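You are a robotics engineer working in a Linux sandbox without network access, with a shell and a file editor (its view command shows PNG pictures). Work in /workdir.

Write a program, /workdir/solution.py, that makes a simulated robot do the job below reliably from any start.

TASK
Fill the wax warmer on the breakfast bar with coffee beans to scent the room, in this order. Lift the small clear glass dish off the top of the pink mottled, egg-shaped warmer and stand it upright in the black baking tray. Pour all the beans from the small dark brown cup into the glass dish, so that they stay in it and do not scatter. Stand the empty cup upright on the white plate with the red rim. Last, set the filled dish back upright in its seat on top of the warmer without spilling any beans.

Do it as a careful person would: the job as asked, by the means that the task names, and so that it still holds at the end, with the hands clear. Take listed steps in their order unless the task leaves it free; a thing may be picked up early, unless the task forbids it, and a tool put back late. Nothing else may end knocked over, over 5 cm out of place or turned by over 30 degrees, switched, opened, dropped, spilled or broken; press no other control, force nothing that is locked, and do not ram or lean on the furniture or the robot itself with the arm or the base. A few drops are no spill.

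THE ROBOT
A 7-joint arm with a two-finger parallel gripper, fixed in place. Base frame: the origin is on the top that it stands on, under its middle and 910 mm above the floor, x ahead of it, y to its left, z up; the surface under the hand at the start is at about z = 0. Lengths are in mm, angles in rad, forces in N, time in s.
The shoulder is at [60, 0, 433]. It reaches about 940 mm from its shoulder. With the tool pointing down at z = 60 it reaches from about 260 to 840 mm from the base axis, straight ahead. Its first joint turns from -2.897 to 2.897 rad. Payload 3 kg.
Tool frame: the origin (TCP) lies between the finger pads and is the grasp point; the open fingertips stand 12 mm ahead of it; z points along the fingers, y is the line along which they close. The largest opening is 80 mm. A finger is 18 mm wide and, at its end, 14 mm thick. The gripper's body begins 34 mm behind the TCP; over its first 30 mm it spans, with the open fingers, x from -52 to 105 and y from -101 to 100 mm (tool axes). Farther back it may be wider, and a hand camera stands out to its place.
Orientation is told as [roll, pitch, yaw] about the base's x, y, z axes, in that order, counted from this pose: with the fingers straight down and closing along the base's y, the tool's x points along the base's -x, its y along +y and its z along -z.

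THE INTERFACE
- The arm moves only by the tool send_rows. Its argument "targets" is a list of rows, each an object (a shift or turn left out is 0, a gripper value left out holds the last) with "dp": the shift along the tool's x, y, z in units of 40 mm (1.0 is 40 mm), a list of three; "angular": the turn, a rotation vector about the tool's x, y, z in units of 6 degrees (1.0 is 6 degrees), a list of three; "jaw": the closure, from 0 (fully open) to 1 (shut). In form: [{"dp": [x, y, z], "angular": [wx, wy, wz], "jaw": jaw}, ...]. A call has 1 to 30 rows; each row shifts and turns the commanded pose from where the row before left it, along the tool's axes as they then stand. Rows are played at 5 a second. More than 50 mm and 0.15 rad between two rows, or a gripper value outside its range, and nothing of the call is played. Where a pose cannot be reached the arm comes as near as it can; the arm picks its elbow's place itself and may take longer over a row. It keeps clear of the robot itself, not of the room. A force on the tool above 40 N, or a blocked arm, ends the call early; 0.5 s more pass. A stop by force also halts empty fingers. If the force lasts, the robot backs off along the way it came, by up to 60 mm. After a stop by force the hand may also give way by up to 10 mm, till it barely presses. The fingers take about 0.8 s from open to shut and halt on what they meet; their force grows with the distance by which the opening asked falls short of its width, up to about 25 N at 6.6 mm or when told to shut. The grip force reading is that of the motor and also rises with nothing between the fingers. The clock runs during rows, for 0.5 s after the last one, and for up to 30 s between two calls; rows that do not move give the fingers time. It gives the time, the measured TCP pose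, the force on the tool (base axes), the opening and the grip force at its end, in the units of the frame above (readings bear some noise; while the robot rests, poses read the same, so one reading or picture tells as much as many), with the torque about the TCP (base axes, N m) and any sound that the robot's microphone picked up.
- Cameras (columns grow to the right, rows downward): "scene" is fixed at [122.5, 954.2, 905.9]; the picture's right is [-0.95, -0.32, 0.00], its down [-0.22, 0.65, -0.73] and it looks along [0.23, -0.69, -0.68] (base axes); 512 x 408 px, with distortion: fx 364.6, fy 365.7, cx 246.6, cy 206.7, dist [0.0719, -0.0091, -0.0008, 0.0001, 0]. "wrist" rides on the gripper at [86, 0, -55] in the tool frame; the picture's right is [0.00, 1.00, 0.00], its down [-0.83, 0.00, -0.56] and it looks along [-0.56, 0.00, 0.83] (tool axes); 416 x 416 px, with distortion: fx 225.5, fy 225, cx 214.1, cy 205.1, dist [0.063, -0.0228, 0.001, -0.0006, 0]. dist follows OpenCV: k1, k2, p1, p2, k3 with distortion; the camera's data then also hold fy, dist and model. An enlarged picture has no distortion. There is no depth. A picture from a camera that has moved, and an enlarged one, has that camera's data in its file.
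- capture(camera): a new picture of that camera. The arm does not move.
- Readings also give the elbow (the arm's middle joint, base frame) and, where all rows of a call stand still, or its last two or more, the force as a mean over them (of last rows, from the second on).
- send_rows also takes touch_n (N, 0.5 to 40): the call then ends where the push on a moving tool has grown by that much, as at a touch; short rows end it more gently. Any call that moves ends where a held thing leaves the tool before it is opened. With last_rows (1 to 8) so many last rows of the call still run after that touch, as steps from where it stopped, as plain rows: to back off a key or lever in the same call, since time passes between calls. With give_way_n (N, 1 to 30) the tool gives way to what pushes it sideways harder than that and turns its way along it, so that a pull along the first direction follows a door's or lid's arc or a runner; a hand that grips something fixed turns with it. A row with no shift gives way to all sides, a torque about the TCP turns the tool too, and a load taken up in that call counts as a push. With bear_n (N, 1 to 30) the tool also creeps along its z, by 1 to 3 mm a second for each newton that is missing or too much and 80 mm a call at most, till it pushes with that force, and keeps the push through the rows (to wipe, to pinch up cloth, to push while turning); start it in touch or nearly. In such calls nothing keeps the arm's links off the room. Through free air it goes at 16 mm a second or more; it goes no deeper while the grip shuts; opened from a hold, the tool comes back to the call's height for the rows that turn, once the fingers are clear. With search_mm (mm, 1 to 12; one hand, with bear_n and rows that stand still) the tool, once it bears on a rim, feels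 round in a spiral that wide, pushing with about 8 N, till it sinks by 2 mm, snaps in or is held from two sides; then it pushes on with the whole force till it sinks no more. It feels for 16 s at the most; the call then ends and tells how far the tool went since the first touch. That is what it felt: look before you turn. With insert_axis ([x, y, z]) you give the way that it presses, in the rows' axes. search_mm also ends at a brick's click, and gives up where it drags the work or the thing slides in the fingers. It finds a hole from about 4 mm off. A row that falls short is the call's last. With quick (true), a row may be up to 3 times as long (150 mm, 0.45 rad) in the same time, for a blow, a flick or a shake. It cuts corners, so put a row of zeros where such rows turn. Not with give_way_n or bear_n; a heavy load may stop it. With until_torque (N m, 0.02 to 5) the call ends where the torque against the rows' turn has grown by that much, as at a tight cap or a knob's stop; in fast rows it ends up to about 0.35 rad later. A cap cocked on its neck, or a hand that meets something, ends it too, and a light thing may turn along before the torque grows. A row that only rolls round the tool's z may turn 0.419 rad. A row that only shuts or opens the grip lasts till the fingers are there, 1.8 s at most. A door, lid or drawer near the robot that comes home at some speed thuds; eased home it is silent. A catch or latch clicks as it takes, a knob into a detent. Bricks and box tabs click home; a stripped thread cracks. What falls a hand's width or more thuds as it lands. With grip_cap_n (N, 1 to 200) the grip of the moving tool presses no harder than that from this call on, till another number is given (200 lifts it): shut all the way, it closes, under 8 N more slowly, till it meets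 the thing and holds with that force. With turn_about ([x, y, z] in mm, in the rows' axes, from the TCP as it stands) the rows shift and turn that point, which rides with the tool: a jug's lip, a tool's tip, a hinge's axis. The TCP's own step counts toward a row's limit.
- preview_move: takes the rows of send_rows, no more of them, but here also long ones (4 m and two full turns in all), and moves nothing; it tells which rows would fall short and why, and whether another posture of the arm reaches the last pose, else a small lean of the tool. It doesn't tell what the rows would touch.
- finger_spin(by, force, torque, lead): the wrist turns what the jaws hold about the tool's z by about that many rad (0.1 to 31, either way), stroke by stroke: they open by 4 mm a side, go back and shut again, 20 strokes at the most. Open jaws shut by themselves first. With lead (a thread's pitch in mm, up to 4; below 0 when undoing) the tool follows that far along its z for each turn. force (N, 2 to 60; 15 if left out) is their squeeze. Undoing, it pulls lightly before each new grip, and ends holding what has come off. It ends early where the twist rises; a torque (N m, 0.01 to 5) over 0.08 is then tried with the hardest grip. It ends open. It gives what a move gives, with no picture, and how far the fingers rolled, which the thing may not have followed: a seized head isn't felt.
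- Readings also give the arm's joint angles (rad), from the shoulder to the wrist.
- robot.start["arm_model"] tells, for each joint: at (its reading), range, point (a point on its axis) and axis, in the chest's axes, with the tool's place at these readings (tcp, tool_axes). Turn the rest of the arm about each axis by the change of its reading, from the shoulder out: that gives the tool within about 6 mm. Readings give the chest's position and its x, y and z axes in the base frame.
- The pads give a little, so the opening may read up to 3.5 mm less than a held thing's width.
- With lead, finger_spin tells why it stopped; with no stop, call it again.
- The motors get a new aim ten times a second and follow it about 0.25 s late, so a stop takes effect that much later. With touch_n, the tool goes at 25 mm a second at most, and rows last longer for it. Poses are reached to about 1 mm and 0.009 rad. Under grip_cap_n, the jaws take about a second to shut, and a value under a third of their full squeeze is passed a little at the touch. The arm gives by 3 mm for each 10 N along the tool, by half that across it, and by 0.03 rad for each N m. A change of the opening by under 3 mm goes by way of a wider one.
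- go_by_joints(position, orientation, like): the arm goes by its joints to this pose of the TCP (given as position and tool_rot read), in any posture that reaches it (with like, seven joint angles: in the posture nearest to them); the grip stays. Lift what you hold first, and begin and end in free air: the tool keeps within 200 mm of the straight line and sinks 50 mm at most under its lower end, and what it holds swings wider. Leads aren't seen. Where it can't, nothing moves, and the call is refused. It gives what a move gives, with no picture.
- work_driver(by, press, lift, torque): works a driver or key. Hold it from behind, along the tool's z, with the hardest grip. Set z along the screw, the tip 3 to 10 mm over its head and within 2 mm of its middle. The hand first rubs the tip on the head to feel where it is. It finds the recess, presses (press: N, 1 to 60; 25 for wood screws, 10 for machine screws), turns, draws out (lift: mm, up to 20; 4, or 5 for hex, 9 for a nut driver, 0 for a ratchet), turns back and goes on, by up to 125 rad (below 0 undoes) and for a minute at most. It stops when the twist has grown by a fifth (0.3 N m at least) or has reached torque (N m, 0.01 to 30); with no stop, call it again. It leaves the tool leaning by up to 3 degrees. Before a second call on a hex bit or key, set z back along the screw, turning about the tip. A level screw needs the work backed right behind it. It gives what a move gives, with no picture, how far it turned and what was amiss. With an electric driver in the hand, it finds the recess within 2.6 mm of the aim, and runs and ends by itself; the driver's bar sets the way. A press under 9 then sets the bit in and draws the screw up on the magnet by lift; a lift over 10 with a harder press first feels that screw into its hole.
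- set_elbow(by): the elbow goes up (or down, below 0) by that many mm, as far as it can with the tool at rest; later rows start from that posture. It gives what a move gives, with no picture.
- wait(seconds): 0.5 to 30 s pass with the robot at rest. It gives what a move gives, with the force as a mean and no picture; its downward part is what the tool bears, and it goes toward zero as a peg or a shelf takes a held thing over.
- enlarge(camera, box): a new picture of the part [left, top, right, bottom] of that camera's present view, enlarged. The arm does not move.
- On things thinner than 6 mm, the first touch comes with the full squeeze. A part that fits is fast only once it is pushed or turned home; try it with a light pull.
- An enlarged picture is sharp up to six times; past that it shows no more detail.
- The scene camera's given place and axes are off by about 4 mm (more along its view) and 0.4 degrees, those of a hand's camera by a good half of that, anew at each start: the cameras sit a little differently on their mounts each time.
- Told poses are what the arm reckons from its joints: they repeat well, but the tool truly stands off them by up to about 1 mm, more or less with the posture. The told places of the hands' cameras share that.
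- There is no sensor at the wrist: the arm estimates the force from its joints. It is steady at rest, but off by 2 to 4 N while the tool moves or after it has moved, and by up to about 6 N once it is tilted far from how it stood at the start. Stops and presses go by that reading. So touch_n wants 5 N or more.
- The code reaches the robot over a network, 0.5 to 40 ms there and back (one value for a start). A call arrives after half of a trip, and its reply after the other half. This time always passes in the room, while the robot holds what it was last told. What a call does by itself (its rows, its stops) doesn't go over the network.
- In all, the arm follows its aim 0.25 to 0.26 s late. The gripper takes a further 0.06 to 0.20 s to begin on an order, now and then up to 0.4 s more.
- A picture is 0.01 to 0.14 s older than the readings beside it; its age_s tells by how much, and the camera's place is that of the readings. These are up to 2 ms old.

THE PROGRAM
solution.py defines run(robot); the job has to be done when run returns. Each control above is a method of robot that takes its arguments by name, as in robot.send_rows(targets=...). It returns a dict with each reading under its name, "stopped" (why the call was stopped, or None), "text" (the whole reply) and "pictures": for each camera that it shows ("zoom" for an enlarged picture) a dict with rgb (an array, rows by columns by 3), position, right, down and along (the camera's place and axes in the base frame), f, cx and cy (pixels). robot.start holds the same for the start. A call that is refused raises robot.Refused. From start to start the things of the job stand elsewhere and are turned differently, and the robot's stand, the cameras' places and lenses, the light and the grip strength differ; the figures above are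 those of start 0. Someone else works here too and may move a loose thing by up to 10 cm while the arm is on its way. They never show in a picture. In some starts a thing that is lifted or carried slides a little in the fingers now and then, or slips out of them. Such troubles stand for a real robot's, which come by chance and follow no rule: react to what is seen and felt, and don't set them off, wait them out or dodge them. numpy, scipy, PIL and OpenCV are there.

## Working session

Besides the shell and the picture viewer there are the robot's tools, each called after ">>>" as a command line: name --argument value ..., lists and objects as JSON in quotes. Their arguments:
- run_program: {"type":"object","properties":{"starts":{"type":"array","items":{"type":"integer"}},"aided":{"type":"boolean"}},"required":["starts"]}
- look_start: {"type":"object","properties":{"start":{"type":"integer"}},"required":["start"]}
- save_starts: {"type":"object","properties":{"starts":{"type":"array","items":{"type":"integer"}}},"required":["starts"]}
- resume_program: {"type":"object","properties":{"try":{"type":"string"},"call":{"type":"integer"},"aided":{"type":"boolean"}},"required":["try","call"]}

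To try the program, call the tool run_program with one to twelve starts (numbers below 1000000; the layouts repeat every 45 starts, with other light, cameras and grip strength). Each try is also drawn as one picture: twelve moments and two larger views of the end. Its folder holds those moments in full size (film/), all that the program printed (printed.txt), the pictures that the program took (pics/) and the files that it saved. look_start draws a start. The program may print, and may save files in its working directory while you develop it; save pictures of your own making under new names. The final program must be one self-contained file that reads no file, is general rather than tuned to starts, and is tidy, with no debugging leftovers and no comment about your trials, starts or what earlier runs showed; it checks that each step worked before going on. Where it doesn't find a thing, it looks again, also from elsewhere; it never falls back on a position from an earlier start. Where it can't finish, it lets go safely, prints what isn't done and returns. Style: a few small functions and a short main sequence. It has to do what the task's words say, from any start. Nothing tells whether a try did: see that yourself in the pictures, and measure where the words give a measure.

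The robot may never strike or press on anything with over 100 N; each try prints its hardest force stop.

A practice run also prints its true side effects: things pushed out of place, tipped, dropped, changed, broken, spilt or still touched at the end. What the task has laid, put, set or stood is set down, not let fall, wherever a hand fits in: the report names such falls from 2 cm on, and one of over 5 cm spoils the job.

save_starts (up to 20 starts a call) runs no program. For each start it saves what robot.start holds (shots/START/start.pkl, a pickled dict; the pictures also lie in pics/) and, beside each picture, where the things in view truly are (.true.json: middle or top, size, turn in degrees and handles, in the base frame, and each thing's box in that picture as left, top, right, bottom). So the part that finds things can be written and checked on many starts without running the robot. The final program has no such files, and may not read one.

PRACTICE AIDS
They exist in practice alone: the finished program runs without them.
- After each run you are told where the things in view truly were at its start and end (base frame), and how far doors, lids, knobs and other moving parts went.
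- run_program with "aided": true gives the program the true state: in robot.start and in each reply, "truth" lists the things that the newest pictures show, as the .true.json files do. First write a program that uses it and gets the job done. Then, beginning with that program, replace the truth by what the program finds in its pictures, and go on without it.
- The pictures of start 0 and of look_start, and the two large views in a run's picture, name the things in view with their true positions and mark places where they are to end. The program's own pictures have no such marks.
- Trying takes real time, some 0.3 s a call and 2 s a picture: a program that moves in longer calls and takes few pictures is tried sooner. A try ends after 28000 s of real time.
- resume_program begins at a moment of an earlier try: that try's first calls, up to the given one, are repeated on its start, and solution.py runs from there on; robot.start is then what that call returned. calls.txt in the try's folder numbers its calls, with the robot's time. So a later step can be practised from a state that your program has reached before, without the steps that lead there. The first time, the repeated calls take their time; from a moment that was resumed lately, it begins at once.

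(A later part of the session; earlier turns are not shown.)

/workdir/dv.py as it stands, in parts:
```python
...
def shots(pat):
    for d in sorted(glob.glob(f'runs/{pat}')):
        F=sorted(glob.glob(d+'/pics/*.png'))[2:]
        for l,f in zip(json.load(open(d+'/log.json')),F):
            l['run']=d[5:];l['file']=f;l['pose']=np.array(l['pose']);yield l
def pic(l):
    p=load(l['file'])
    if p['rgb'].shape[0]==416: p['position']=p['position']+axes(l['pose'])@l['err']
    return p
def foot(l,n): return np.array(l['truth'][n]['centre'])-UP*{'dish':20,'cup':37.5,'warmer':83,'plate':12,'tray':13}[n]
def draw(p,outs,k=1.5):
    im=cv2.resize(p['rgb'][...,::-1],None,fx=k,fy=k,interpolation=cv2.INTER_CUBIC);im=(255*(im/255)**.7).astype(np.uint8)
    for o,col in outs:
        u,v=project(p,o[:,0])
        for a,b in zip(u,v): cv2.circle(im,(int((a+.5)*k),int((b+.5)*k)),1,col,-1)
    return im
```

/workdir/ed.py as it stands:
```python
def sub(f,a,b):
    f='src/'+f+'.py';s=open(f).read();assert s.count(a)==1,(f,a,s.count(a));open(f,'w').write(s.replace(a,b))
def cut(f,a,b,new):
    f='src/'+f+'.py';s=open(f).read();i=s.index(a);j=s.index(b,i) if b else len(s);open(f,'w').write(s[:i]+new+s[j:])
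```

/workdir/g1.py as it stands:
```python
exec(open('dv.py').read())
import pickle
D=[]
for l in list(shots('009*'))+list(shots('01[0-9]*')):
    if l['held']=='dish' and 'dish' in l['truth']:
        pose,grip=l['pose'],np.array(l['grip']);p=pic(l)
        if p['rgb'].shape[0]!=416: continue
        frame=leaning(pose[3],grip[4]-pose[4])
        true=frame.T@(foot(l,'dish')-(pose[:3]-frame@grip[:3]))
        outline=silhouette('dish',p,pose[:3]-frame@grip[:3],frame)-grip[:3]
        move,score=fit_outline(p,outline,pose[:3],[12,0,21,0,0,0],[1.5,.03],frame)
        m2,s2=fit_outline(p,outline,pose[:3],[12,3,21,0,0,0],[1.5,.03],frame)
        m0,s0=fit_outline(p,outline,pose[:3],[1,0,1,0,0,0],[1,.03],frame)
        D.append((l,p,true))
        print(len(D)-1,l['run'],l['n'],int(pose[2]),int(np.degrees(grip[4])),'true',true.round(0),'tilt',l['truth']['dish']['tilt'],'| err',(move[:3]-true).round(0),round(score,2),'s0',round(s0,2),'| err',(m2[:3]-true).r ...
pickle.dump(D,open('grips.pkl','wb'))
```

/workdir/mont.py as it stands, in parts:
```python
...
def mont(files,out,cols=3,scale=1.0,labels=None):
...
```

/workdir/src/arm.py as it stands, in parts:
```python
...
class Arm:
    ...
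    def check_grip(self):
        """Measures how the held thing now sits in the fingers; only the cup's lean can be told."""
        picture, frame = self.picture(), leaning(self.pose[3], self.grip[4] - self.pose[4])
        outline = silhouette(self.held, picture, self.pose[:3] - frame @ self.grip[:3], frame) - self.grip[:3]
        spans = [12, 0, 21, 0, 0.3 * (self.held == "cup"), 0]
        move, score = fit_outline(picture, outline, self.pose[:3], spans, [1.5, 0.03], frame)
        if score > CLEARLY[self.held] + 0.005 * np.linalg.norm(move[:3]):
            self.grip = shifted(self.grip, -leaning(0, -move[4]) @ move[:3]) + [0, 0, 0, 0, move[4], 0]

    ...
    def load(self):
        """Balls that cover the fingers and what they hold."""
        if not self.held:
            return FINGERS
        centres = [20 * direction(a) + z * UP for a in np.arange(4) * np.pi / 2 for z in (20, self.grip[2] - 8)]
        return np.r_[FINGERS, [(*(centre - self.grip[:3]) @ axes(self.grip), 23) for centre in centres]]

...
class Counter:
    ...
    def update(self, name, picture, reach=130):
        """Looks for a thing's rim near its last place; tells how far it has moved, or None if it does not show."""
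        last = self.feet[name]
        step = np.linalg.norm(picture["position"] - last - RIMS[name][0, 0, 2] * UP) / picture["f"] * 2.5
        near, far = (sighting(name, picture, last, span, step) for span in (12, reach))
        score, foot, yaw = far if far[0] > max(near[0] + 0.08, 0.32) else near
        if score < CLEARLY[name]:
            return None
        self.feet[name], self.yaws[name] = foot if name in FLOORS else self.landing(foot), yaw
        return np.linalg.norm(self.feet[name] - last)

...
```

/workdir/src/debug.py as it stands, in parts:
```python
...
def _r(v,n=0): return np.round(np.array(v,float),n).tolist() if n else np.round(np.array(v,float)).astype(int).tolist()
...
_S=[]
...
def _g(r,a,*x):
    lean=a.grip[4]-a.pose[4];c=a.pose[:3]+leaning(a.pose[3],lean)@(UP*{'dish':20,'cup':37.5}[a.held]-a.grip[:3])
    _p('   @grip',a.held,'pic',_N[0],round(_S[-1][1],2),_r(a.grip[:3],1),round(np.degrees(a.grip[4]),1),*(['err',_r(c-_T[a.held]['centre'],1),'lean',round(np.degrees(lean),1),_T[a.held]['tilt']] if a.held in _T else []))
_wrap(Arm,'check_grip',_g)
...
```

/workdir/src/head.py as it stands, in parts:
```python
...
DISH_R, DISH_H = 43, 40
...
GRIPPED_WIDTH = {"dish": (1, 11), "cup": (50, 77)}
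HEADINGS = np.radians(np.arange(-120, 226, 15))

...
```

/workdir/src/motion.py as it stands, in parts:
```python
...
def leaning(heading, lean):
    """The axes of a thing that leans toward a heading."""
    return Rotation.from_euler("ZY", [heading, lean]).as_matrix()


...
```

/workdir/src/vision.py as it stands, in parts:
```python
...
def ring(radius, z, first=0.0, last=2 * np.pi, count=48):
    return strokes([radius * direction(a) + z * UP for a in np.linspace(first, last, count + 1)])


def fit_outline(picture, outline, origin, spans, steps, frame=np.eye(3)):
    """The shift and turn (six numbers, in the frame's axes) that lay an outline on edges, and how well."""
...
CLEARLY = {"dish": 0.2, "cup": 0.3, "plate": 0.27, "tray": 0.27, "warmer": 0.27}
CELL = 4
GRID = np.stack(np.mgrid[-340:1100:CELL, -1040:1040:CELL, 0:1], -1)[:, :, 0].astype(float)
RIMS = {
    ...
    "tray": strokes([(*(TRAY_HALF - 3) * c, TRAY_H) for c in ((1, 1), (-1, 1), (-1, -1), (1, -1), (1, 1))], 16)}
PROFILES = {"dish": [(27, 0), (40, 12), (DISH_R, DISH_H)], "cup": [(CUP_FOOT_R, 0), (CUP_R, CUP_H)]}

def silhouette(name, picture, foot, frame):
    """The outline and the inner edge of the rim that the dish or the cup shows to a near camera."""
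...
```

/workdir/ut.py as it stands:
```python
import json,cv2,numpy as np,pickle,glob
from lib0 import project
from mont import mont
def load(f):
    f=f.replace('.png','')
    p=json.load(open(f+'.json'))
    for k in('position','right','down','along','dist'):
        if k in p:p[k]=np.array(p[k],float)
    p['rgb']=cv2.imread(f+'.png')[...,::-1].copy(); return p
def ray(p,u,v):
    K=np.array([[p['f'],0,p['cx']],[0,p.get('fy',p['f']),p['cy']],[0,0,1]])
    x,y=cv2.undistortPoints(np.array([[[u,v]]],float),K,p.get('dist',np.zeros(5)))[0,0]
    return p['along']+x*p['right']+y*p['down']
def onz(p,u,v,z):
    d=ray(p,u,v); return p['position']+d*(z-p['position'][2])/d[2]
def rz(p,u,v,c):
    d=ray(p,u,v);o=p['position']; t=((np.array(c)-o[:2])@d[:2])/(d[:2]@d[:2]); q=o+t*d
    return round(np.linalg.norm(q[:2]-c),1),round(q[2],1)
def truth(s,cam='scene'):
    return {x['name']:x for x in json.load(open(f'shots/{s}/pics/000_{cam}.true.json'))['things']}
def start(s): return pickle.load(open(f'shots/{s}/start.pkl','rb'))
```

```bash
cd /workdir && sed -i "s/01\[0-9\]/01[1-9]/" g1.py && python3 g1.py
```

```text
0 009_start15 36 232 -29 true [-2.  1. -0.] tilt 0 | err [ 2. -1. -4.] 0.35 s0 0.27 | err [ 2. -1. -3.] 0.36 
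1 009_start15 41 228 -29 true [-2.  1.  3.] tilt 1 | err [ 1. -1. -4.] 0.3 s0 0.3 | err [ 1.  1. -3.] 0.35 
2 009_start15 43 74 -29 true [-2.  1.  4.] tilt 1 | err [ 2. -1. -4.] 0.43 s0 0.43 | err [ 2.  1. -3.] 0.52 
3 009_start15 130 71 -45 true [-2.  1. -0.] tilt 0 | err [ 1. -1. -4.] 0.36 s0 0.33 | err [ 1.  0. -3.] 0.4 
4 009_start15 135 213 -45 true [-1.  1.  4.] tilt 0 | err [ 1. -1. -4.] 0.24 s0 0.24 | err [ 1.  0. -3.] 0.3 
5 009_start15 137 234 -45 true [-0.  1.  4.] tilt 0 | err [  7.  -1. -24.] 0.27 s0 0.25 | err [ 1.  0. -3.] 0.33 ***
6 009_start19 37 231 -45 true [-2.  0. -4.] tilt 5 | err [ 0. -0. -1.] 0.28 s0 0.24 | err [  0.  -2. -12.] 0.32 
7 009_start19 42 184 -45 true [-1.  1.  1.] tilt 5 | err [-1. -1. -2.] 0.32 s0 0.32 | err [-1. -1. -2.] 0.32 
8 009_start19 44 73 -45 true [1. 0. 2.] tilt 5 | err [ 1. -0. -1.] 0.36 s0 0.36 | err [-2. -1. -2.] 0.39 
9 009_start19 123 71 22 true [ 3.  2. -0.] tilt 0 | err [ 1. -2.  1.] 0.33 s0 0.31 | err [ 1. -1.  2.] 0.34 
10 009_start19 127 287 22 true [ 0.  2. -1.] tilt 1 | err [ 2. -2.  1.] 0.3 s0 0.3 | err [ 2. -2.  1.] 0.3 
11 009_start19 129 228 22 true [-2.  1. -1.] tilt 0 | err [11. -1.  1.] 0.42 s0 0.42 | err [ 1. -0.  2.] 0.43 ***
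12 009_start19 155 232 -29 true [-4.  1. -1.] tilt 0 | err [ 2. -1. -3.] 0.26 s0 0.16 | err [ 2. -1. -3.] 0.27 
13 009_start19 158 241 -29 true [-2.  0.  4.] tilt 1 | err [ 1. -0. -1.] 0.25 s0 0.22 | err [ 1. -1. -1.] 0.26 
14 009_start19 160 229 -29 true [-1.  0.  0.] tilt 0 | err [ 1. -0. -1.] 0.28 s0 0.28 | err [ 1. -0. -1.] 0.28 
15 009_start21 31 232 -45 true [-0.  1.  0.] tilt 0 | err [-0. -1. -2.] 0.26 s0 0.24 | err [ 0. -1. -2.] 0.27 
16 009_start21 36 185 -45 true [0. 1. 2.] tilt 2 | err [ 0. -1. -2.] 0.26 s0 0.26 | err [-1. -0.  1.] 0.25 
17 009_start21 38 70 -45 true [-1.  2.  2.] tilt 2 | err [ 1. -2. -2.] 0.41 s0 0.41 | err [ 1. -1. -2.] 0.43 
18 009_start32 33 232 -29 true [-1. -1. -0.] tilt 0 | err [ 1.  1. -2.] 0.23 s0 0.23 | err [ 1.  0. -2.] 0.23 
19 009_start32 38 228 -29 true [-1. -1.  2.] tilt 1 | err [ 0.  1. -1.] 0.26 s0 0.26 | err [ 0.  2. -2.] 0.3 
20 009_start32 40 70 -29 true [-0. -1.  1.] tilt 1 | err [ 0.  1. -1.] 0.48 s0 0.48 | err [ 0.  2. -2.] 0.5 
21 009_start32 124 71 -29 true [-4. -1.  1.] tilt 1 | err [-1.  1. -4.] 0.39 s0 0.26 | err [-0.  0. -2.] 0.5 
22 009_start32 129 242 -29 true [-0. -1.  4.] tilt 1 | err [ 2.  1. -4.] 0.26 s0 0.26 | err [ 2.  1. -4.] 0.26 
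23 009_start32 131 232 -29 true [-2. -1.  4.] tilt 0 | err [ -2.   1. -28.] 0.23 s0 0.18 | err [ -2.   0. -26.] 0.26 ***
24 009_start7 40 231 12 true [-3. -1. -0.] tilt 1 | err [2. 1. 1.] 0.32 s0 0.32 | err [2. 1. 1.] 0.32 
25 009_start7 45 264 12 true [-2. -1. -1.] tilt 2 | err [3. 1. 0.] 0.24 s0 0.24 | err [ 3.  1. -0.] 0.25 
26 009_start7 47 68 12 true [-2. -1. -0.] tilt 2 | err [2. 1. 0.] 0.35 s0 0.35 | err [2. 0. 0.] 0.35 
27 009_start7 132 71 12 true [ 2. -0. -0.] tilt 0 | err [2. 0. 1.] 0.31 s0 0.3 | err [ 2.  1. -0.] 0.34 
28 009_start7 135 285 12 true [-1. -1. -1.] tilt 0 | err [2. 1. 1.] 0.36 s0 0.36 | err [2. 1. 1.] 0.36 
29 009_start7 137 229 12 true [-3. -1. -0.] tilt 0 | err [2. 1. 1.] 0.33 s0 0.33 | err [2. 1. 1.] 0.34 
30 009_start9 32 231 0 true [-5.  1.  0.] tilt 1 | err [ 2. -1. -4.] 0.21 s0 0.21 | err [ 1.  1. -1.] 0.29 
31 009_start9 37 267 0 true [-6.  1. -1.] tilt 1 | err [ 2. -1. -1.] 0.21 s0 0.19 | err [ 1. -0. -0.] 0.27 
32 009_start9 39 68 0 true [-5.  1. -0.] tilt 1 | err [ 2. -1. -3.] 0.38 s0 0.2 | err [ 2.  0. -2.] 0.44 
33 011_start17 43 231 0 true [-6. -2.  0.] tilt 1 | err [ 9.  2. -1.] 0.2 s0 0.19 | err [ 1. -1.  1.] 0.27 ***
34 011_start17 48 267 0 true [-5. -1.  0.] tilt 1 | err [ 8.  1. -1.] 0.22 s0 0.22 | err [ 1. -1.  1.] 0.32 ***
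35 011_start17 50 67 0 true [-6. -0.  0.] tilt 1 | err [ 6.  0. -7.] 0.26 s0 0.22 | err [ 2. -2.  1.] 0.38 ***
36 011_start2 36 232 -45 true [-3. -2. -0.] tilt 1 | err [-3.  2. -8.] 0.18 s0 0.15 | err [ 1.  0. -3.] 0.24 ***
37 011_start2 39 185 -45 true [-3. -1.  0.] tilt 0 | err [-2.  1. -3.] 0.22 s0 0.2 | err [ 2.  0. -2.] 0.28 
38 011_start2 41 67 -45 true [-3. -1.  0.] tilt 0 | err [-1.  1. -5.] 0.34 s0 0.24 | err [ 0.  0. -2.] 0.41 
39 011_start21 41 232 -45 true [-4.  2.  1.] tilt 2 | err [-1. -2. -2.] 0.28 s0 0.21 | err [-1. -1. -1.] 0.3 
40 011_start21 46 185 -45 true [-0.  1.  1.] tilt 2 | err [ 0. -1. -2.] 0.23 s0 0.23 | err [ 0. -3. -3.] 0.23 
41 011_start21 48 69 -45 true [-0.  2.  2.] tilt 2 | err [ 1. -2. -2.] 0.4 s0 0.4 | err [ 1. -2. -2.] 0.41 
42 011_start21 195 70 -45 true [0. 2. 0.] tilt 0 | err [-0. -2. -2.] 0.4 s0 0.4 | err [ 0. -1. -1.] 0.48 
43 011_start21 200 215 -45 true [0. 2. 2.] tilt 0 | err [-0. -2. -2.] 0.35 s0 0.35 | err [ 0. -1. -1.] 0.37 
44 011_start22 34 232 -14 true [ 2. -1. -0.] tilt 1 | err [ 1.  1. -1.] 0.35 s0 0.29 | err [ 1.  1. -1.] 0.38 
45 011_start22 39 257 -14 true [-2. -1.  2.] tilt 1 | err [ 3.  1. -5.] 0.22 s0 0.22 | err [ 2. -0. -2.] 0.32 
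46 011_start22 41 69 -14 true [-1. -1.  2.] tilt 0 | err [ 1.  1. -2.] 0.4 s0 0.4 | err [ 1. -1. -1.] 0.51 
47 011_start26 51 232 -14 true [-1.  0. -0.] tilt 1 | err [ 3. -0. -2.] 0.34 s0 0.33 | err [ 3. -0. -2.] 0.35 
48 011_start26 55 257 -14 true [-3.  0.  0.] tilt 1 | err [ 3. -0. -2.] 0.37 s0 0.37 | err [ 3.  0. -2.] 0.38 
49 011_start26 57 69 -14 true [-2. -0.  1.] tilt 1 | err [ 2.  0. -1.] 0.48 s0 0.48 | err [ 2. -0. -1.] 0.49 
50 011_start26 340 70 12 true [ 2. -1. -1.] tilt 0 | err [2. 1. 1.] 0.4 s0 0.31 | err [2. 1. 1.] 0.4 
51 011_start26 344 284 12 true [-4. -1. -1.] tilt 1 | err [3. 1. 1.] 0.42 s0 0.42 | err [3. 1. 1.] 0.43 
52 011_start28 39 231 -45 true [-4.  1.  0.] tilt 2 | err [ 1. -1. -4.] 0.29 s0 0.23 | err [ 1.  1. -2.] 0.33 
53 011_start28 44 185 -45 true [-1.  1.  4.] tilt 2 | err [ 0. -1. -4.] 0.27 s0 0.27 | err [ 0.  1. -3.] 0.34 
54 011_start28 46 71 -45 true [-1.  1.  4.] tilt 2 | err [ 0. -1. -3.] 0.37 s0 0.37 | err [ 1.  1. -1.] 0.46 
55 011_start30 54 232 -14 true [-0.  2.  0.] tilt 0 | err [ 3. -2. -0.] 0.3 s0 0.3 | err [ 3. -2. -1.] 0.3 
56 011_start30 58 257 -14 true [-4.  0. -0.] tilt 0 | err [ 3. -0. -0.] 0.29 s0 0.29 | err [ 3. -1. -1.] 0.29 
57 011_start30 60 68 -14 true [-4.  1.  0.] tilt 1 | err [ 4. -1. -0.] 0.54 s0 0.54 | err [ 4. -1. -0.] 0.54 
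58 011_start33 34 232 -29 true [-4. -1. -0.] tilt 0 | err [ 2.  1. -4.] 0.19 s0 0.1 | err [ 2.  0. -2.] 0.2 
59 011_start33 39 228 -29 true [-5. -1. -1.] tilt 0 | err [ 1.  1. -2.] 0.27 s0 0.17 | err [ 1.  0. -2.] 0.3 
60 011_start33 41 68 -29 true [-4. -1. -1.] tilt 0 | err [ 1.  1. -1.] 0.41 s0 0.23 | err [ 1. -0. -1.] 0.47 
61 011_start35 34 232 0 true [ 5.  1. -0.] tilt 0 | err [ 4. -1. -1.] 0.23 s0 0.07 | err [ 3.  1. -1.] 0.32 
62 011_start35 37 267 0 true [ 5.  2. -0.] tilt 1 | err [ 5. -2. -1.] 0.25 s0 0.08 | err [ 3. -1. -1.] 0.32 ***
63 011_start35 39 66 0 true [5. 1. 0.] tilt 1 | err [ 4. -1. -1.] 0.27 s0 0.12 | err [ 3.  0. -0.] 0.35 
64 011_start40 36 232 -29 true [-2.  1.  1.] tilt 0 | err [  5.  -1. -16.] 0.25 s0 0.26 | err [ 3. -0. -2.] 0.3 ***
65 011_start40 41 229 -29 true [-1.  1.  0.] tilt 1 | err [ 2. -1. -3.] 0.25 s0 0.19 | err [ 2.  1. -2.] 0.35 
66 011_start40 43 67 -29 true [-1.  1.  0.] tilt 0 | err [ 1. -1. -4.] 0.39 s0 0.31 | err [ 1.  1. -2.] 0.51 
67 011_start40 193 70 -45 true [-1.  1.  1.] tilt 1 | err [-1. -1. -3.] 0.32 s0 0.32 | err [ 1.  1. -2.] 0.41 
68 011_start40 197 214 -45 true [1. 1. 2.] tilt 1 | err [ 1. -1. -4.] 0.25 s0 0.25 | err [-1.  0. -2.] 0.28 
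69 011_start41 33 232 0 true [ -1.  -0. -16.] tilt 1 | err [ 2.  0. -1.] 0.27 s0 0.04 | err [ 3.  1. -1.] 0.29 
70 011_start41 37 267 0 true [ -0.   0. -15.] tilt 1 | err [ 2. -0. -1.] 0.3 s0 0.1 | err [ 2.  0. -2.] 0.3 
71 011_start41 39 67 0 true [ -0.   1. -20.] tilt 1 | err [ 2. -1. -1.] 0.39 s0 0.16 | err [ 1.  0. -0.] 0.41 
72 011_start9 51 231 -14 true [3. 0. 0.] tilt 1 | err [ 1. -0. -3.] 0.32 s0 0.22 | err [ 1.  0. -2.] 0.33 
73 011_start9 56 257 -14 true [-1.  1.  2.] tilt 0 | err [ 1. -1. -2.] 0.27 s0 0.27 | err [ 1.  0. -1.] 0.33 
74 011_start9 58 70 -14 true [-1.  2.  2.] tilt 1 | err [ 1. -2. -2.] 0.48 s0 0.48 | err [ 0. -0. -1.] 0.57 
75 012_start21 39 231 -45 true [-4.  2.  1.] tilt 2 | err [-1. -2. -1.] 0.25 s0 0.22 | err [-0. -1. -0.] 0.26 
76 012_start21 43 185 -45 true [1. 1. 1.] tilt 2 | err [ 1. -1. -1.] 0.25 s0 0.25 | err [ 1. -2. -2.] 0.29 
77 012_start21 45 67 -45 true [1. 2. 0.] tilt 2 | err [ 0. -2. -2.] 0.38 s0 0.38 | err [ 1. -1. -1.] 0.41 
78 012_start21 125 70 -45 true [-1.  1.  1.] tilt 0 | err [-0. -1. -2.] 0.46 s0 0.47 | err [ 0. -1. -1.] 0.47 
79 012_start21 130 214 -45 true [0. 1. 1.] tilt 0 | err [ 0. -1. -2.] 0.36 s0 0.36 | err [ 0. -1. -2.] 0.37 
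80 012_start33 35 232 -29 true [-4. -1.  1.] tilt 0 | err [ 1.  1. -4.] 0.2 s0 0.11 | err [ 16.   2. -20.] 0.2 
81 012_start33 39 229 -29 true [-4. -1.  1.] tilt 1 | err [ 1.  1. -6.] 0.23 s0 0.14 | err [ 2. -0. -4.] 0.25 ***
82 012_start33 41 68 -29 true [-5. -1.  1.] tilt 0 | err [ 1.  1. -3.] 0.39 s0 0.21 | err [ 1. -1. -1.] 0.45 
83 012_start33 77 71 -45 true [-3.  1.  1.] tilt 2 | err [ 1. -1. -1.] 0.33 s0 0.33 | err [1. 1. 0.] 0.4 
84 012_start33 80 185 -45 true [-0.  2.  1.] tilt 1 | err [ 1. -2. -2.] 0.24 s0 0.24 | err [ 1. -1. -1.] 0.31 
85 012_start33 82 68 -45 true [-0.  1.  2.] tilt 2 | err [-0. -1. -2.] 0.34 s0 0.34 | err [ 0.  0. -1.] 0.4 
86 012_start33 164 70 -29 true [-1. -1.  0.] tilt 1 | err [ 1.  1. -2.] 0.38 s0 0.38 | err [ 1.  0. -2.] 0.4 
87 012_start33 169 241 -29 true [-2. -1.  1.] tilt 1 | err [ 1.  1. -1.] 0.23 s0 0.23 | err [ 2.  3. -2.] 0.27 
88 012_start9 36 232 0 true [-5.  1. -0.] tilt 1 | err [ 1. -1. -1.] 0.21 s0 0.19 | err [ 1. -0. -1.] 0.33 
89 012_start9 40 268 0 true [-5.  1. -0.] tilt 0 | err [ 8. -1. -2.] 0.23 s0 0.23 | err [ 7. -3. -2.] 0.24 ***
90 012_start9 42 68 0 true [-6.  0.  0.] tilt 0 | err [ 4. -0. -6.] 0.3 s0 0.2 | err [ 2.  2. -1.] 0.35 ***
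91 012_start9 120 71 -14 true [-2. -0.  1.] tilt 0 | err [ 0.  0. -2.] 0.44 s0 0.44 | err [-0.  1. -2.] 0.49 
92 012_start9 123 265 -14 true [-1. -0.  3.] tilt 1 | err [ 1.  0. -3.] 0.29 s0 0.29 | err [ 1.  1. -2.] 0.3 
93 013_start107 38 231 0 true [-5. -2. -0.] tilt 1 | err [ 4.  2. -2.] 0.26 s0 0.26 | err [ 3.  0. -1.] 0.3 
94 013_start107 43 267 0 true [-5. -2.  1.] tilt 1 | err [ 9.  2. -2.] 0.24 s0 0.21 | err [2. 0. 0.] 0.32 ***
95 013_start107 45 69 0 true [-5. -2.  1.] tilt 1 | err [ 5.  2. -5.] 0.29 s0 0.28 | err [ 2. -0. -1.] 0.43 
96 013_start107 127 70 0 true [-1. -0. -4.] tilt 1 | err [ 3.  0. -0.] 0.41 s0 0.36 | err [ 3. -0. -0.] 0.42 
97 013_start107 131 279 0 true [-3. -1.  1.] tilt 1 | err [ 2.  1. -1.] 0.4 s0 0.4 | err [ 2.  1. -1.] 0.4 
98 013_start112 32 231 22 true [ 0.  1. -0.] tilt 1 | err [11. -1. -4.] 0.24 s0 0.16 | err [12. -1. -4.] 0.26 ***
99 013_start112 37 251 22 true [ 2.  1. -1.] tilt 1 | err [ 7. -1. -3.] 0.24 s0 0.19 | err [ 8. -1. -4.] 0.25 ***
100 013_start112 39 68 22 true [ 1.  1. -1.] tilt 1 | err [ 1. -1.  1.] 0.32 s0 0.32 | err [ 0. -0.  1.] 0.34 
101 013_start112 125 71 -29 true [-2. -1. -0.] tilt 0 | err [ 1.  1. -2.] 0.44 s0 0.44 | err [ 1.  1. -1.] 0.44 
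102 013_start112 130 242 -29 true [-1. -0.  2.] tilt 0 | err [ 0.  0. -1.] 0.27 s0 0.27 | err [ 0.  1. -2.] 0.27 
103 013_start113 32 232 -29 true [-4. -1.  1.] tilt 0 | err [  0.   1. -20.] 0.15 s0 0.07 | err [ 0. -1. -1.] 0.18 ***
104 013_start113 37 229 -29 true [-4. -1.  1.] tilt 1 | err [-1.  1. -1.] 0.21 s0 0.15 | err [ 0. -0. -1.] 0.26 
105 013_start113 39 68 -29 true [-5. -1.  0.] tilt 0 | err [ 0.  1. -3.] 0.4 s0 0.27 | err [ 0. -0. -1.] 0.47 
106 013_start113 120 70 -29 true [-1. -1. -1.] tilt 1 | err [ 1.  1. -2.] 0.38 s0 0.38 | err [ 1.  1. -1.] 0.42 
107 013_start113 125 242 -29 true [-1. -1.  1.] tilt 1 | err [ 1.  1. -1.] 0.26 s0 0.26 | err [ 1.  1. -1.] 0.26 
108 013_start116 36 232 -14 true [ 1.  0. -3.] tilt 2 | err [ 1. -0. -1.] 0.28 s0 0.17 | err [ 1. -1. -1.] 0.29 
109 013_start116 40 257 -14 true [-0.  0.  1.] tilt 2 | err [ 1. -0. -3.] 0.29 s0 0.3 | err [ 1. -1. -3.] 0.31 
110 013_start116 42 72 -14 true [-1. -0.  1.] tilt 2 | err [ 1.  0. -1.] 0.4 s0 0.4 | err [ 1. -0. -2.] 0.41 
111 013_start116 118 70 12 true [ 6.  0. -2.] tilt 2 | err [ 3. -0. -1.] 0.24 s0 0.11 | err [ 2.  0. -1.] 0.25 
112 013_start116 122 286 12 true [ 6.  1. -2.] tilt 2 | err [ 3. -1. -2.] 0.25 s0 0.15 | err [ 2. -0. -2.] 0.25 
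113 013_start116 148 232 -14 true [-2.  0. -0.] tilt 0 | err [ 2. -0.  0.] 0.24 s0 0.24 | err [ 2. -1. -0.] 0.29 
114 013_start116 153 263 -14 true [-2.  0. -0.] tilt 0 | err [ 1. -0.  2.] 0.26 s0 0.24 | err [ 3. -1. -1.] 0.28 
115 013_start118 34 231 -29 true [-4.  0.  0.] tilt 1 | err [ 2. -0. -7.] 0.21 s0 0.19 | err [ 9. -2. -9.] 0.25 ***
116 013_start118 39 229 -29 true [-5.  1. -0.] tilt 1 | err [ 1. -1. -4.] 0.21 s0 0.15 | err [ 1. -2. -6.] 0.24 
117 013_start118 41 67 -29 true [-5.  2. -0.] tilt 2 | err [ 1. -2. -5.] 0.32 s0 0.26 | err [ 1.  1. -0.] 0.45 
118 013_start118 121 70 -45 true [-3.  1.  0.] tilt 0 | err [ 0. -1. -4.] 0.31 s0 0.28 | err [ 1.  1. -1.] 0.42 
119 013_start118 127 215 -45 true [1. 1. 4.] tilt 1 | err [-1. -1. -6.] 0.22 s0 0.22 | err [-0.  0. -4.] 0.26 ***
120 013_start119 37 231 -29 true [ -2.   2. -16.] tilt 1 | err [ 3. -2. -0.] 0.27 s0 0.18 | err [ 2. -0. -1.] 0.33 
121 013_start119 42 229 -29 true [  8.   0. -21.] tilt 5 | err [ 1. -0. -1.] 0.18 s0 0.07 | err [-3.  3.  7.] 0.23 
122 013_start119 44 67 -29 true [  8.   1. -21.] tilt 4 | err [ 1. -1.  1.] 0.37 s0 0.16 | err [ 2.  1. -2.] 0.41 
123 013_start119 123 70 -29 true [-1. -2.  1.] tilt 1 | err [ 2.  2. -3.] 0.42 s0 0.42 | err [ 2.  0. -2.] 0.53 
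124 013_start119 126 242 -29 true [-2. -1.  3.] tilt 0 | err [ 2.  1. -3.] 0.23 s0 0.23 | err [ 2. -1. -2.] 0.29 
125 013_start120 35 232 -14 true [-0. -1.  0.] tilt 0 | err [ 1.  1. -1.] 0.29 s0 0.29 | err [ 1.  0. -2.] 0.32 
126 013_start120 38 258 -14 true [-0.  1.  1.] tilt 1 | err [ 1. -1. -2.] 0.27 s0 0.27 | err [ 1. -1. -2.] 0.3 
127 013_start120 40 68 -14 true [-1.  1.  1.] tilt 1 | err [ 1. -1. -1.] 0.51 s0 0.51 | err [ 2. -1. -2.] 0.52 
128 013_start120 111 71 -14 true [-5.  0.  1.] tilt 1 | err [ 1. -0. -2.] 0.35 s0 0.18 | err [ 1.  0. -0.] 0.41 
129 013_start120 115 264 -14 true [-1.  1.  3.] tilt 1 | err [ 2. -1. -3.] 0.24 s0 0.24 | err [ 1.  0. -1.] 0.28 
130 013_start125 43 232 0 true [5. 2. 0.] tilt 1 | err [ 3. -2. -1.] 0.33 s0 0.08 | err [ 3. -2. -1.] 0.33 
131 013_start125 47 268 0 true [-3.  1.  0.] tilt 1 | err [ 3. -1.  0.] 0.25 s0 0.25 | err [ 4. -3. -1.] 0.29 
132 013_start125 49 68 0 true [-3.  2.  0.] tilt 1 | err [ 3. -2.  0.] 0.31 s0 0.31 | err [ 4. -3. -1.] 0.36 
133 013_start125 124 71 0 true [-1.  2.  0.] tilt 0 | err [ 2. -2. -0.] 0.43 s0 0.43 | err [ 2. -2. -0.] 0.43 
134 013_start125 127 279 0 true [-3.  1.  1.] tilt 1 | err [ 3. -1.  0.] 0.34 s0 0.34 | err [ 3. -2.  0.] 0.34 
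135 013_start130 35 232 -29 true [-2. -0.  0.] tilt 1 | err [ 0.  0. -1.] 0.3 s0 0.3 | err [ 0.  1. -0.] 0.31 
136 013_start130 40 229 -29 true [0. 2. 2.] tilt 0 | err [-1. -2. -2.] 0.31 s0 0.31 | err [-1. -1. -1.] 0.32 
137 013_start130 42 68 -29 true [1. 2. 1.] tilt 3 | err [-1. -2. -3.] 0.44 s0 0.43 | err [-1. -1. -2.] 0.47 
138 013_start130 138 71 -29 true [-4.  2.  0.] tilt 0 | err [-0. -2. -1.] 0.42 s0 0.21 | err [-0. -0.  0.] 0.5 
139 013_start130 143 242 -29 true [1. 1. 1.] tilt 0 | err [-0. -1. -1.] 0.25 s0 0.25 | err [-1.  0.  0.] 0.32 
140 013_start131 39 231 0 true [ 1. -1.  0.] tilt 1 | err [ 3.  1. -2.] 0.28 s0 0.17 | err [ 2.  0. -1.] 0.32 
141 013_start131 43 267 0 true [-3. -1.  1.] tilt 1 | err [ 2.  1. -0.] 0.26 s0 0.26 | err [ 2.  1. -0.] 0.27 
142 013_start131 45 69 0 true [-3. -1.  1.] tilt 1 | err [ 1.  1. -0.] 0.3 s0 0.3 | err [ 1.  1. -0.] 0.31 
143 013_start131 77 71 0 true [-5. -2.  0.] tilt 1 | err [ 1.  2. -1.] 0.28 s0 0.16 | err [ 1.  1. -1.] 0.3 
144 013_start131 80 267 0 true [-2. -2.  2.] tilt 0 | err [ 1.  2. -0.] 0.25 s0 0.25 | err [1. 2. 0.] 0.26 
145 013_start131 82 68 0 true [-2. -2.  2.] tilt 1 | err [ 2.  2. -2.] 0.28 s0 0.28 | err [ 2.  1. -1.] 0.31 
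146 013_start131 167 70 0 true [ 5. -1.  0.] tilt 0 | err [ 1.  1. -1.] 0.38 s0 0.22 | err [ 1.  1. -1.] 0.38 
147 013_start131 171 279 0 true [-2. -1.  1.] tilt 0 | err [ 3.  1. -1.] 0.39 s0 0.39 | err [ 3.  0. -0.] 0.42 
148 013_start92 40 231 -45 true [-2. -2.  1.] tilt 1 | err [-0.  2. -6.] 0.22 s0 0.19 | err [ 1.  0. -3.] 0.23 ***
149 013_start92 44 185 -45 true [-2. -1.  0.] tilt 1 | err [-1.  1. -3.] 0.22 s0 0.21 | err [ 1. -0. -1.] 0.26 
150 013_start92 46 67 -45 true [-2. -1.  1.] tilt 1 | err [-0.  1. -4.] 0.33 s0 0.26 | err [ 1. -1. -1.] 0.39 
151 013_start92 121 71 -45 true [-2. -1.  1.] tilt 0 | err [-1.  1. -3.] 0.35 s0 0.35 | err [-0.  1. -1.] 0.4 
152 013_start92 125 214 -45 true [ 1. -1.  3.] tilt 1 | err [-2.  1. -4.] 0.18 s0 0.18 | err [-2.  1. -4.] 0.18 
153 013_start96 38 232 -29 true [-3.  1. -0.] tilt 1 | err [ 1. -1. -2.] 0.32 s0 0.32 | err [ 1. -1. -1.] 0.32 
154 013_start96 43 228 -29 true [-1.  1.  2.] tilt 1 | err [ 1. -1. -5.] 0.27 s0 0.27 | err [ 1. -1. -5.] 0.27 ***
155 013_start96 45 69 -29 true [-2.  1.  2.] tilt 1 | err [ 1. -1. -3.] 0.45 s0 0.45 | err [ 2.  0. -2.] 0.49 
156 013_start96 140 70 -29 true [ 2.  1. -0.] tilt 1 | err [ 0. -1. -2.] 0.44 s0 0.44 | err [ 0. -1. -2.] 0.45 
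157 013_start96 145 242 -29 true [-1.  2.  2.] tilt 1 | err [ 12.  -2. -18.] 0.22 s0 0.19 | err [ 13.  -3. -23.] 0.23 ***
```

```bash
cd /workdir && cat > g2.py <<'E'
exec(open('dv.py').read())
import pickle,sys
D=pickle.load(open('grips.pkl','rb'))
def used(l):
    return f"@grip dish pic {l['n']} " in open(f"runs/{l['run']}/dbg.txt").read()
D=[d for d in D if used(d[0])]
for prof in ([(27,0),(40,12),(43,40)],[(27,0),(39.3,12),(42.2,40)],[(26,0),(39,12),(42.5,40)],[(26,0),(39,12),(42,40)]):
    PROFILES['dish']=prof;R=[]
    for l,p,true in D:
        pose,grip=l['pose'],np.array(l['grip']);frame=leaning(pose[3],grip[4]-pose[4])
        outline=silhouette('dish',p,pose[:3]-frame@grip[:3],frame)-grip[:3]
        m,s=fit_outline(p,outline,pose[:3]+frame@true,[4,3,4,0,0,0],[1,.03],frame)
        R.append([*m[:3],s])
    R=np.array(R);print(prof,len(R),np.median(R,0).round(2),R.std(0).round(2),R[:,3].mean().round(3))
E
python3 g2.py
```

```text
[(27, 0), (40, 12), (43, 40)] 110 [ 1.25  0.   -1.25  0.35] [1.04 0.97 1.16 0.09] 0.364
[(27, 0), (39.3, 12), (42.2, 40)] 110 [0.38 0.12 0.   0.35] [1.02 1.09 0.94 0.09] 0.365
[(26, 0), (39, 12), (42.5, 40)] 110 [ 0.38  0.12 -0.31  0.34] [1.06 1.11 1.17 0.09] 0.355
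[(26, 0), (39, 12), (42, 40)] 110 [0.12 0.31 0.31 0.36] [0.95 1.16 0.88 0.09] 0.366
```

```bash
cd /workdir && cat > g3.py <<'E'
exec(open('dv.py').read())
import pickle,sys
D=pickle.load(open('grips.pkl','rb'))
PROFILES['dish']=[(26,0),(39,12),(42,40)]
ims=[];lab=[]
for i in (120,69,103,98,111,115,122,146,88):
    l,p,true=D[i]
    pose,grip=l['pose'],np.array(l['grip']);frame=leaning(pose[3],grip[4]-pose[4])
    outline=silhouette('dish',p,pose[:3]-frame@grip[:3],frame)-grip[:3]
    ims.append(draw(p,[((outline[::3]+true)@frame.T+pose[:3],(0,255,0))],1.2));lab.append(i)
mont(ims,'v/g.png',3,1,lab)
E
python3 g3.py
```

```text
(no output)
```

View /workdir/v/g.png

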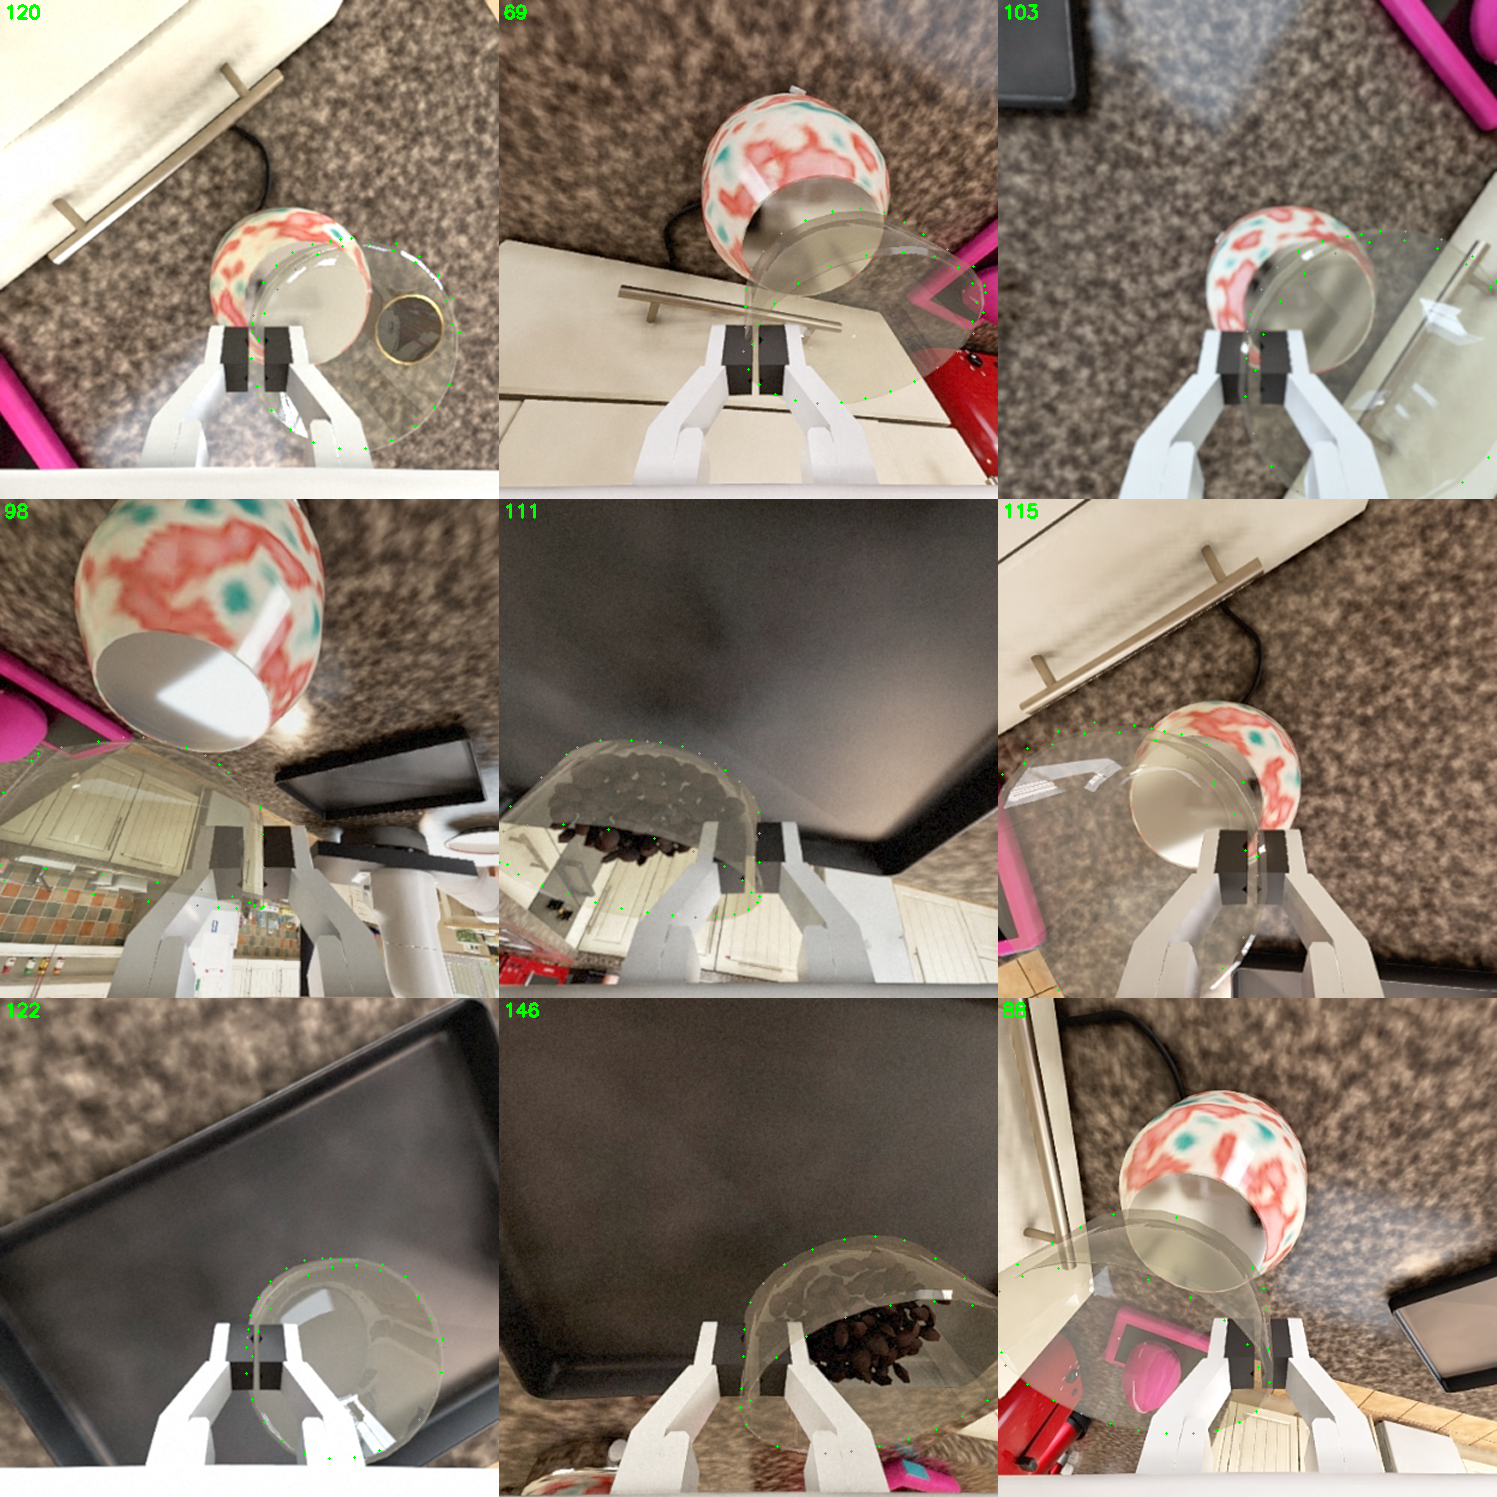

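```bash
cd /workdir && cat > g4.py <<'E'
exec(open('dv.py').read())
import pickle,sys,time
D=pickle.load(open('grips.pkl','rb'))
def used(l):
    return f"@grip dish pic {l['n']} " in open(f"runs/{l['run']}/dbg.txt").read()
PROFILES['dish']=[(26,0),(39,12),(42,40)]
t=time.time();n=0
for i,(l,p,true) in enumerate(D):
    if not used(l): continue
    pose,grip=l['pose'],np.array(l['grip']);frame=leaning(pose[3],grip[4]-pose[4])
    outline=silhouette('dish',p,pose[:3]-frame@grip[:3],frame)-grip[:3]
    m,s=fit_outline(p,outline,pose[:3],[6,1.5,3,0,0,0],[1.5,.03],frame)
    M,S=fit_outline(p,outline,pose[:3],[9,1.5,21,0,0,0],[1.5,.03],frame);n+=1
    e,E=m[:3]-true,M[:3]-true
    if max(abs(e).max(),abs(E).max())>3 or s<0.25: print(i,l['run'],int(pose[2]),int(np.degrees(grip[4])),true.round(),'near',e.round(),round(s,2),'far',E.round(),round(S,2))
print(n,(time.time()-t)/n)
E
python3 g4.py
```

```text
4 009_start15 213 -45 [-1.  1.  4.] near [ 1.  2. -1.] 0.3 far [  2.  -0. -23.] 0.26
5 009_start15 234 -45 [-0.  1.  4.] near [ 0.  2. -1.] 0.33 far [  6.  -0. -22.] 0.29
6 009_start19 231 -45 [-2.  0. -4.] near [-1.  1.  1.] 0.3 far [-0. -0. -9.] 0.33
13 009_start19 241 -29 [-2.  0.  4.] near [ 1. -3. -2.] 0.23 far [-0.  0.  0.] 0.26
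18 009_start32 232 -29 [-1. -1. -0.] near [ 0. -1. -0.] 0.23 far [ 0. -1. -0.] 0.23
23 009_start32 232 -29 [-2. -1.  4.] near [ 3.  3. -4.] 0.19 far [ -3.  -1. -24.] 0.24
33 011_start17 231 0 [-6. -2.  0.] near [ 7.  1. -0.] 0.21 far [ 7.  1. -0.] 0.21
36 011_start2 232 -45 [-3. -2. -0.] near [ 1. -1. -1.] 0.22 far [  3.  -0. -21.] 0.21
58 011_start33 232 -29 [-4. -1. -0.] near [ 1. -1. -0.] 0.2 far [ 1. -1. -0.] 0.2
64 011_start40 232 -29 [-2.  1.  1.] near [ 2.  1. -0.] 0.3 far [  6.   1. -12.] 0.28
69 011_start41 232 0 [ -1.  -0. -16.] near [-4.  2. 12.] 0.12 far [1. 0. 0.] 0.29
71 011_start41 67 0 [ -0.   1. -20.] near [-2.  1. 14.] 0.21 far [-1. -1.  1.] 0.41
80 012_start33 232 -29 [-4. -1.  1.] near [ 0. -1. -2.] 0.21 far [ 0. -1. -2.] 0.21
90 012_start9 68 0 [-6.  0.  0.] near [ 0.  3. -0.] 0.35 far [ 3. -1. -6.] 0.32
95 013_start107 69 0 [-5. -2.  1.] near [ 3.  2. -4.] 0.32 far [ 3.  2. -4.] 0.32
98 013_start112 231 22 [ 0.  1. -0.] near [ 8. -0. -3.] 0.25 far [ 9. -0. -3.] 0.26
103 013_start113 232 -29 [-4. -1.  1.] near [-1. -2.  0.] 0.17 far [ -3.   1. -20.] 0.15
111 013_start116 70 12 [ 6.  0. -2.] near [ 1.  1. -1.] 0.23 far [ 2. -2. -2.] 0.23
115 013_start118 231 -29 [-4.  0.  0.] near [ 1. -0. -6.] 0.24 far [ 1. -1. -7.] 0.25
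120 013_start119 231 -29 [ -2.   2. -16.] near [ 1. -3. 17.] 0.17 far [ 1. -1.  1.] 0.33
122 013_start119 67 -29 [  8.   1. -21.] near [-3.  1. 19.] 0.22 far [ 0. -0.  1.] 0.4
148 013_start92 231 -45 [-2. -2.  1.] near [ 1. -1. -1.] 0.24 far [ 1. -1. -1.] 0.24
110 0.06333497220819646
```

```bash
cd /workdir && cat > e.py <<'E'
from ed import *
sub('vision','[(27, 0), (40, 12), (DISH_R, DISH_H)]','[(26, 0), (39, 12), (DISH_R - 1, DISH_H)]')
sub('arm','''        spans = [12, 0, 21, 0, 0.3 * (self.held == "cup"), 0]
        move, score = fit_outline(picture, outline, self.pose[:3], spans, [1.5, 0.03], frame)
        if score > CLEARLY[self.held] + 0.005 * np.linalg.norm(move[:3]):
''','''        near, far = (fit_outline(picture, outline, self.pose[:3], spans, [1.5, 0.03], frame)
                     for spans in GRIP_PLAY[self.held])
        move, score = far if far[1] > near[1] + CLEARER else near
        if score > CLEARLY[self.held]:
''')
sub('arm','near[0] + 0.08','near[0] + CLEARER')
sub('vision','''CELL = 4
''','''CLEARER = 0.08  # by how much an outline far from its expected place has to beat one near it
CELL = 4
''')
sub('head','''HEADINGS =''','''# How far a thing may shift and turn in the fingers: as they shut, and when it slides.
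GRIP_PLAY = {"dish": ([6, 1.5, 3, 0, 0, 0], [12, 1.5, 21, 0, 0, 0]),
             "cup": ([3, 0, 3, 0, 0.06, 0], [12, 0, 21, 0, 0.3, 0])}
HEADINGS =''')
sub('debug',"round(_S[-1][1],2),_r(a.grip[:3],1)","_r([x[1] for x in _S[-2:]],2),_r(a.grip[:3],1)")
E
python3 e.py; cat > a1.py <<'E'
exec(open('dv.py').read())
import pickle,sys,time
ims=[];lab=[];A=[]
for name in ('cup','dish'):
  for l in list(shots('009*'))+list(shots('01[2-9]*')):
    if f"@ahead {name} pic {l['n']} " not in open(f"runs/{l['run']}/dbg.txt").read(): continue
    p=pic(l);f=foot(l,name);frame=leaning(l['pose'][3],0)
    o=silhouette(name,p,f,frame);A.append((name,l,p))
    m,s=fit_outline(p,o,f,[14,14,0,0,0,0],[1,1],frame)
    o2=np.concatenate([o,ring(35,75,np.pi/2,1.5*np.pi,24)]) if name=='cup' else o
    m2,s2=fit_outline(p,o2,f,[14,14,3*(name=='cup'),0,0,0],[1,1],frame)
    if name=='cup' or s<0.3 or abs(m).max()>3: print(name,l['run'],l['n'],m[:2].round(1),round(s,2),m2[:3].round(1),round(s2,2))
    if name=='cup' and (abs(m[0])>3.5): ims.append(draw(p,[(o@frame.T+f,(0,255,0))],1.2));lab.append(l['run'])
mont(ims[:6],'v/g.png',3,1,lab);pickle.dump(A,open('ahead.pkl','wb'))
E
python3 a1.py
```

```text
cup 009_start15 71 [1.2 0.2] 0.46 [-0.9  0.1  1.8] 0.5
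cup 009_start19 66 [ 3.9 -1.2] 0.49 [ 3.  -1.2  1. ] 0.53
cup 009_start21 60 [ 0.6 -0.2] 0.53 [-0.5 -0.2  0.8] 0.53
cup 009_start32 66 [3.  1.4] 0.46 [1.8 1.5 1.1] 0.48
cup 009_start7 75 [-1.5  0.4] 0.49 [-2.1  0.4  0.5] 0.5
cup 009_start9 65 [2.9 1.1] 0.54 [1.4 0.6 1.1] 0.55
cup 012_start21 64 [ 0.1 -0.2] 0.55 [-0.9 -0.2  0.8] 0.55
cup 012_start33 101 [1.6 0.1] 0.52 [0.4 0.2 1.1] 0.49
cup 012_start9 61 [2.1 1.2] 0.55 [1.6 0.8 0.6] 0.54
cup 013_start107 66 [ 3.1 -0.1] 0.55 [ 2.8 -0.1  0.2] 0.52
cup 013_start112 65 [ 2.5 -2. ] 0.51 [ 5.9 -0.6 -0.1] 0.5
cup 013_start113 60 [-0.6  0. ] 0.47 [-2.   0.2  1. ] 0.47
cup 013_start116 62 [ 3.1 -0.6] 0.51 [ 2.8 -0.4  0.5] 0.5
cup 013_start118 62 [3.6 1.5] 0.47 [1.4 0.9 1.8] 0.53
cup 013_start119 64 [1.9 1. ] 0.48 [0.6 1.4 0.9] 0.47
cup 013_start120 58 [2.4 0.2] 0.44 [ 3.2  0.5 -0.6] 0.45
cup 013_start125 70 [ 0.6 -1.4] 0.57 [ 6.8 -1.6  0.4] 0.54
cup 013_start130 62 [ 2.8 -1.9] 0.48 [ 1.4 -1.8  1.2] 0.52
cup 013_start130 80 [ 2.8 -0.9] 0.45 [ 1.4 -0.6  1.6] 0.51
cup 013_start131 100 [0.9 0.2] 0.37 [-1.   0.2  1.6] 0.46
cup 013_start131 107 [1.  0.1] 0.38 [4.1 0.  1.2] 0.45
cup 013_start92 67 [ 1.9 -1.2] 0.56 [ 1.6 -1.2  0.2] 0.52
cup 013_start96 63 [ 1.1 -0.4] 0.55 [0.  0.  0.8] 0.53
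cup 013_start96 80 [ 3.  -0.4] 0.53 [ 1.9 -0.1  0.9] 0.52
dish 009_start19 151 [-1.2  0.1] 0.27 [-1.2  0.1  0. ] 0.27
dish 012_start21 35 [ 0.  -1.6] 0.27 [ 0.  -1.6  0. ] 0.27
dish 012_start9 32 [-0.6  0.6] 0.29 [-0.6  0.6  0. ] 0.29
dish 013_start107 34 [1.2 0.5] 0.25 [1.2 0.5 0. ] 0.25
dish 013_start113 28 [ 0. -1.] 0.3 [ 0. -1.  0.] 0.3
dish 013_start116 144 [ 1.9 -0.6] 0.3 [ 1.9 -0.6  0. ] 0.3
dish 013_start131 35 [1.  0.2] 0.24 [1.  0.2 0. ] 0.24
```

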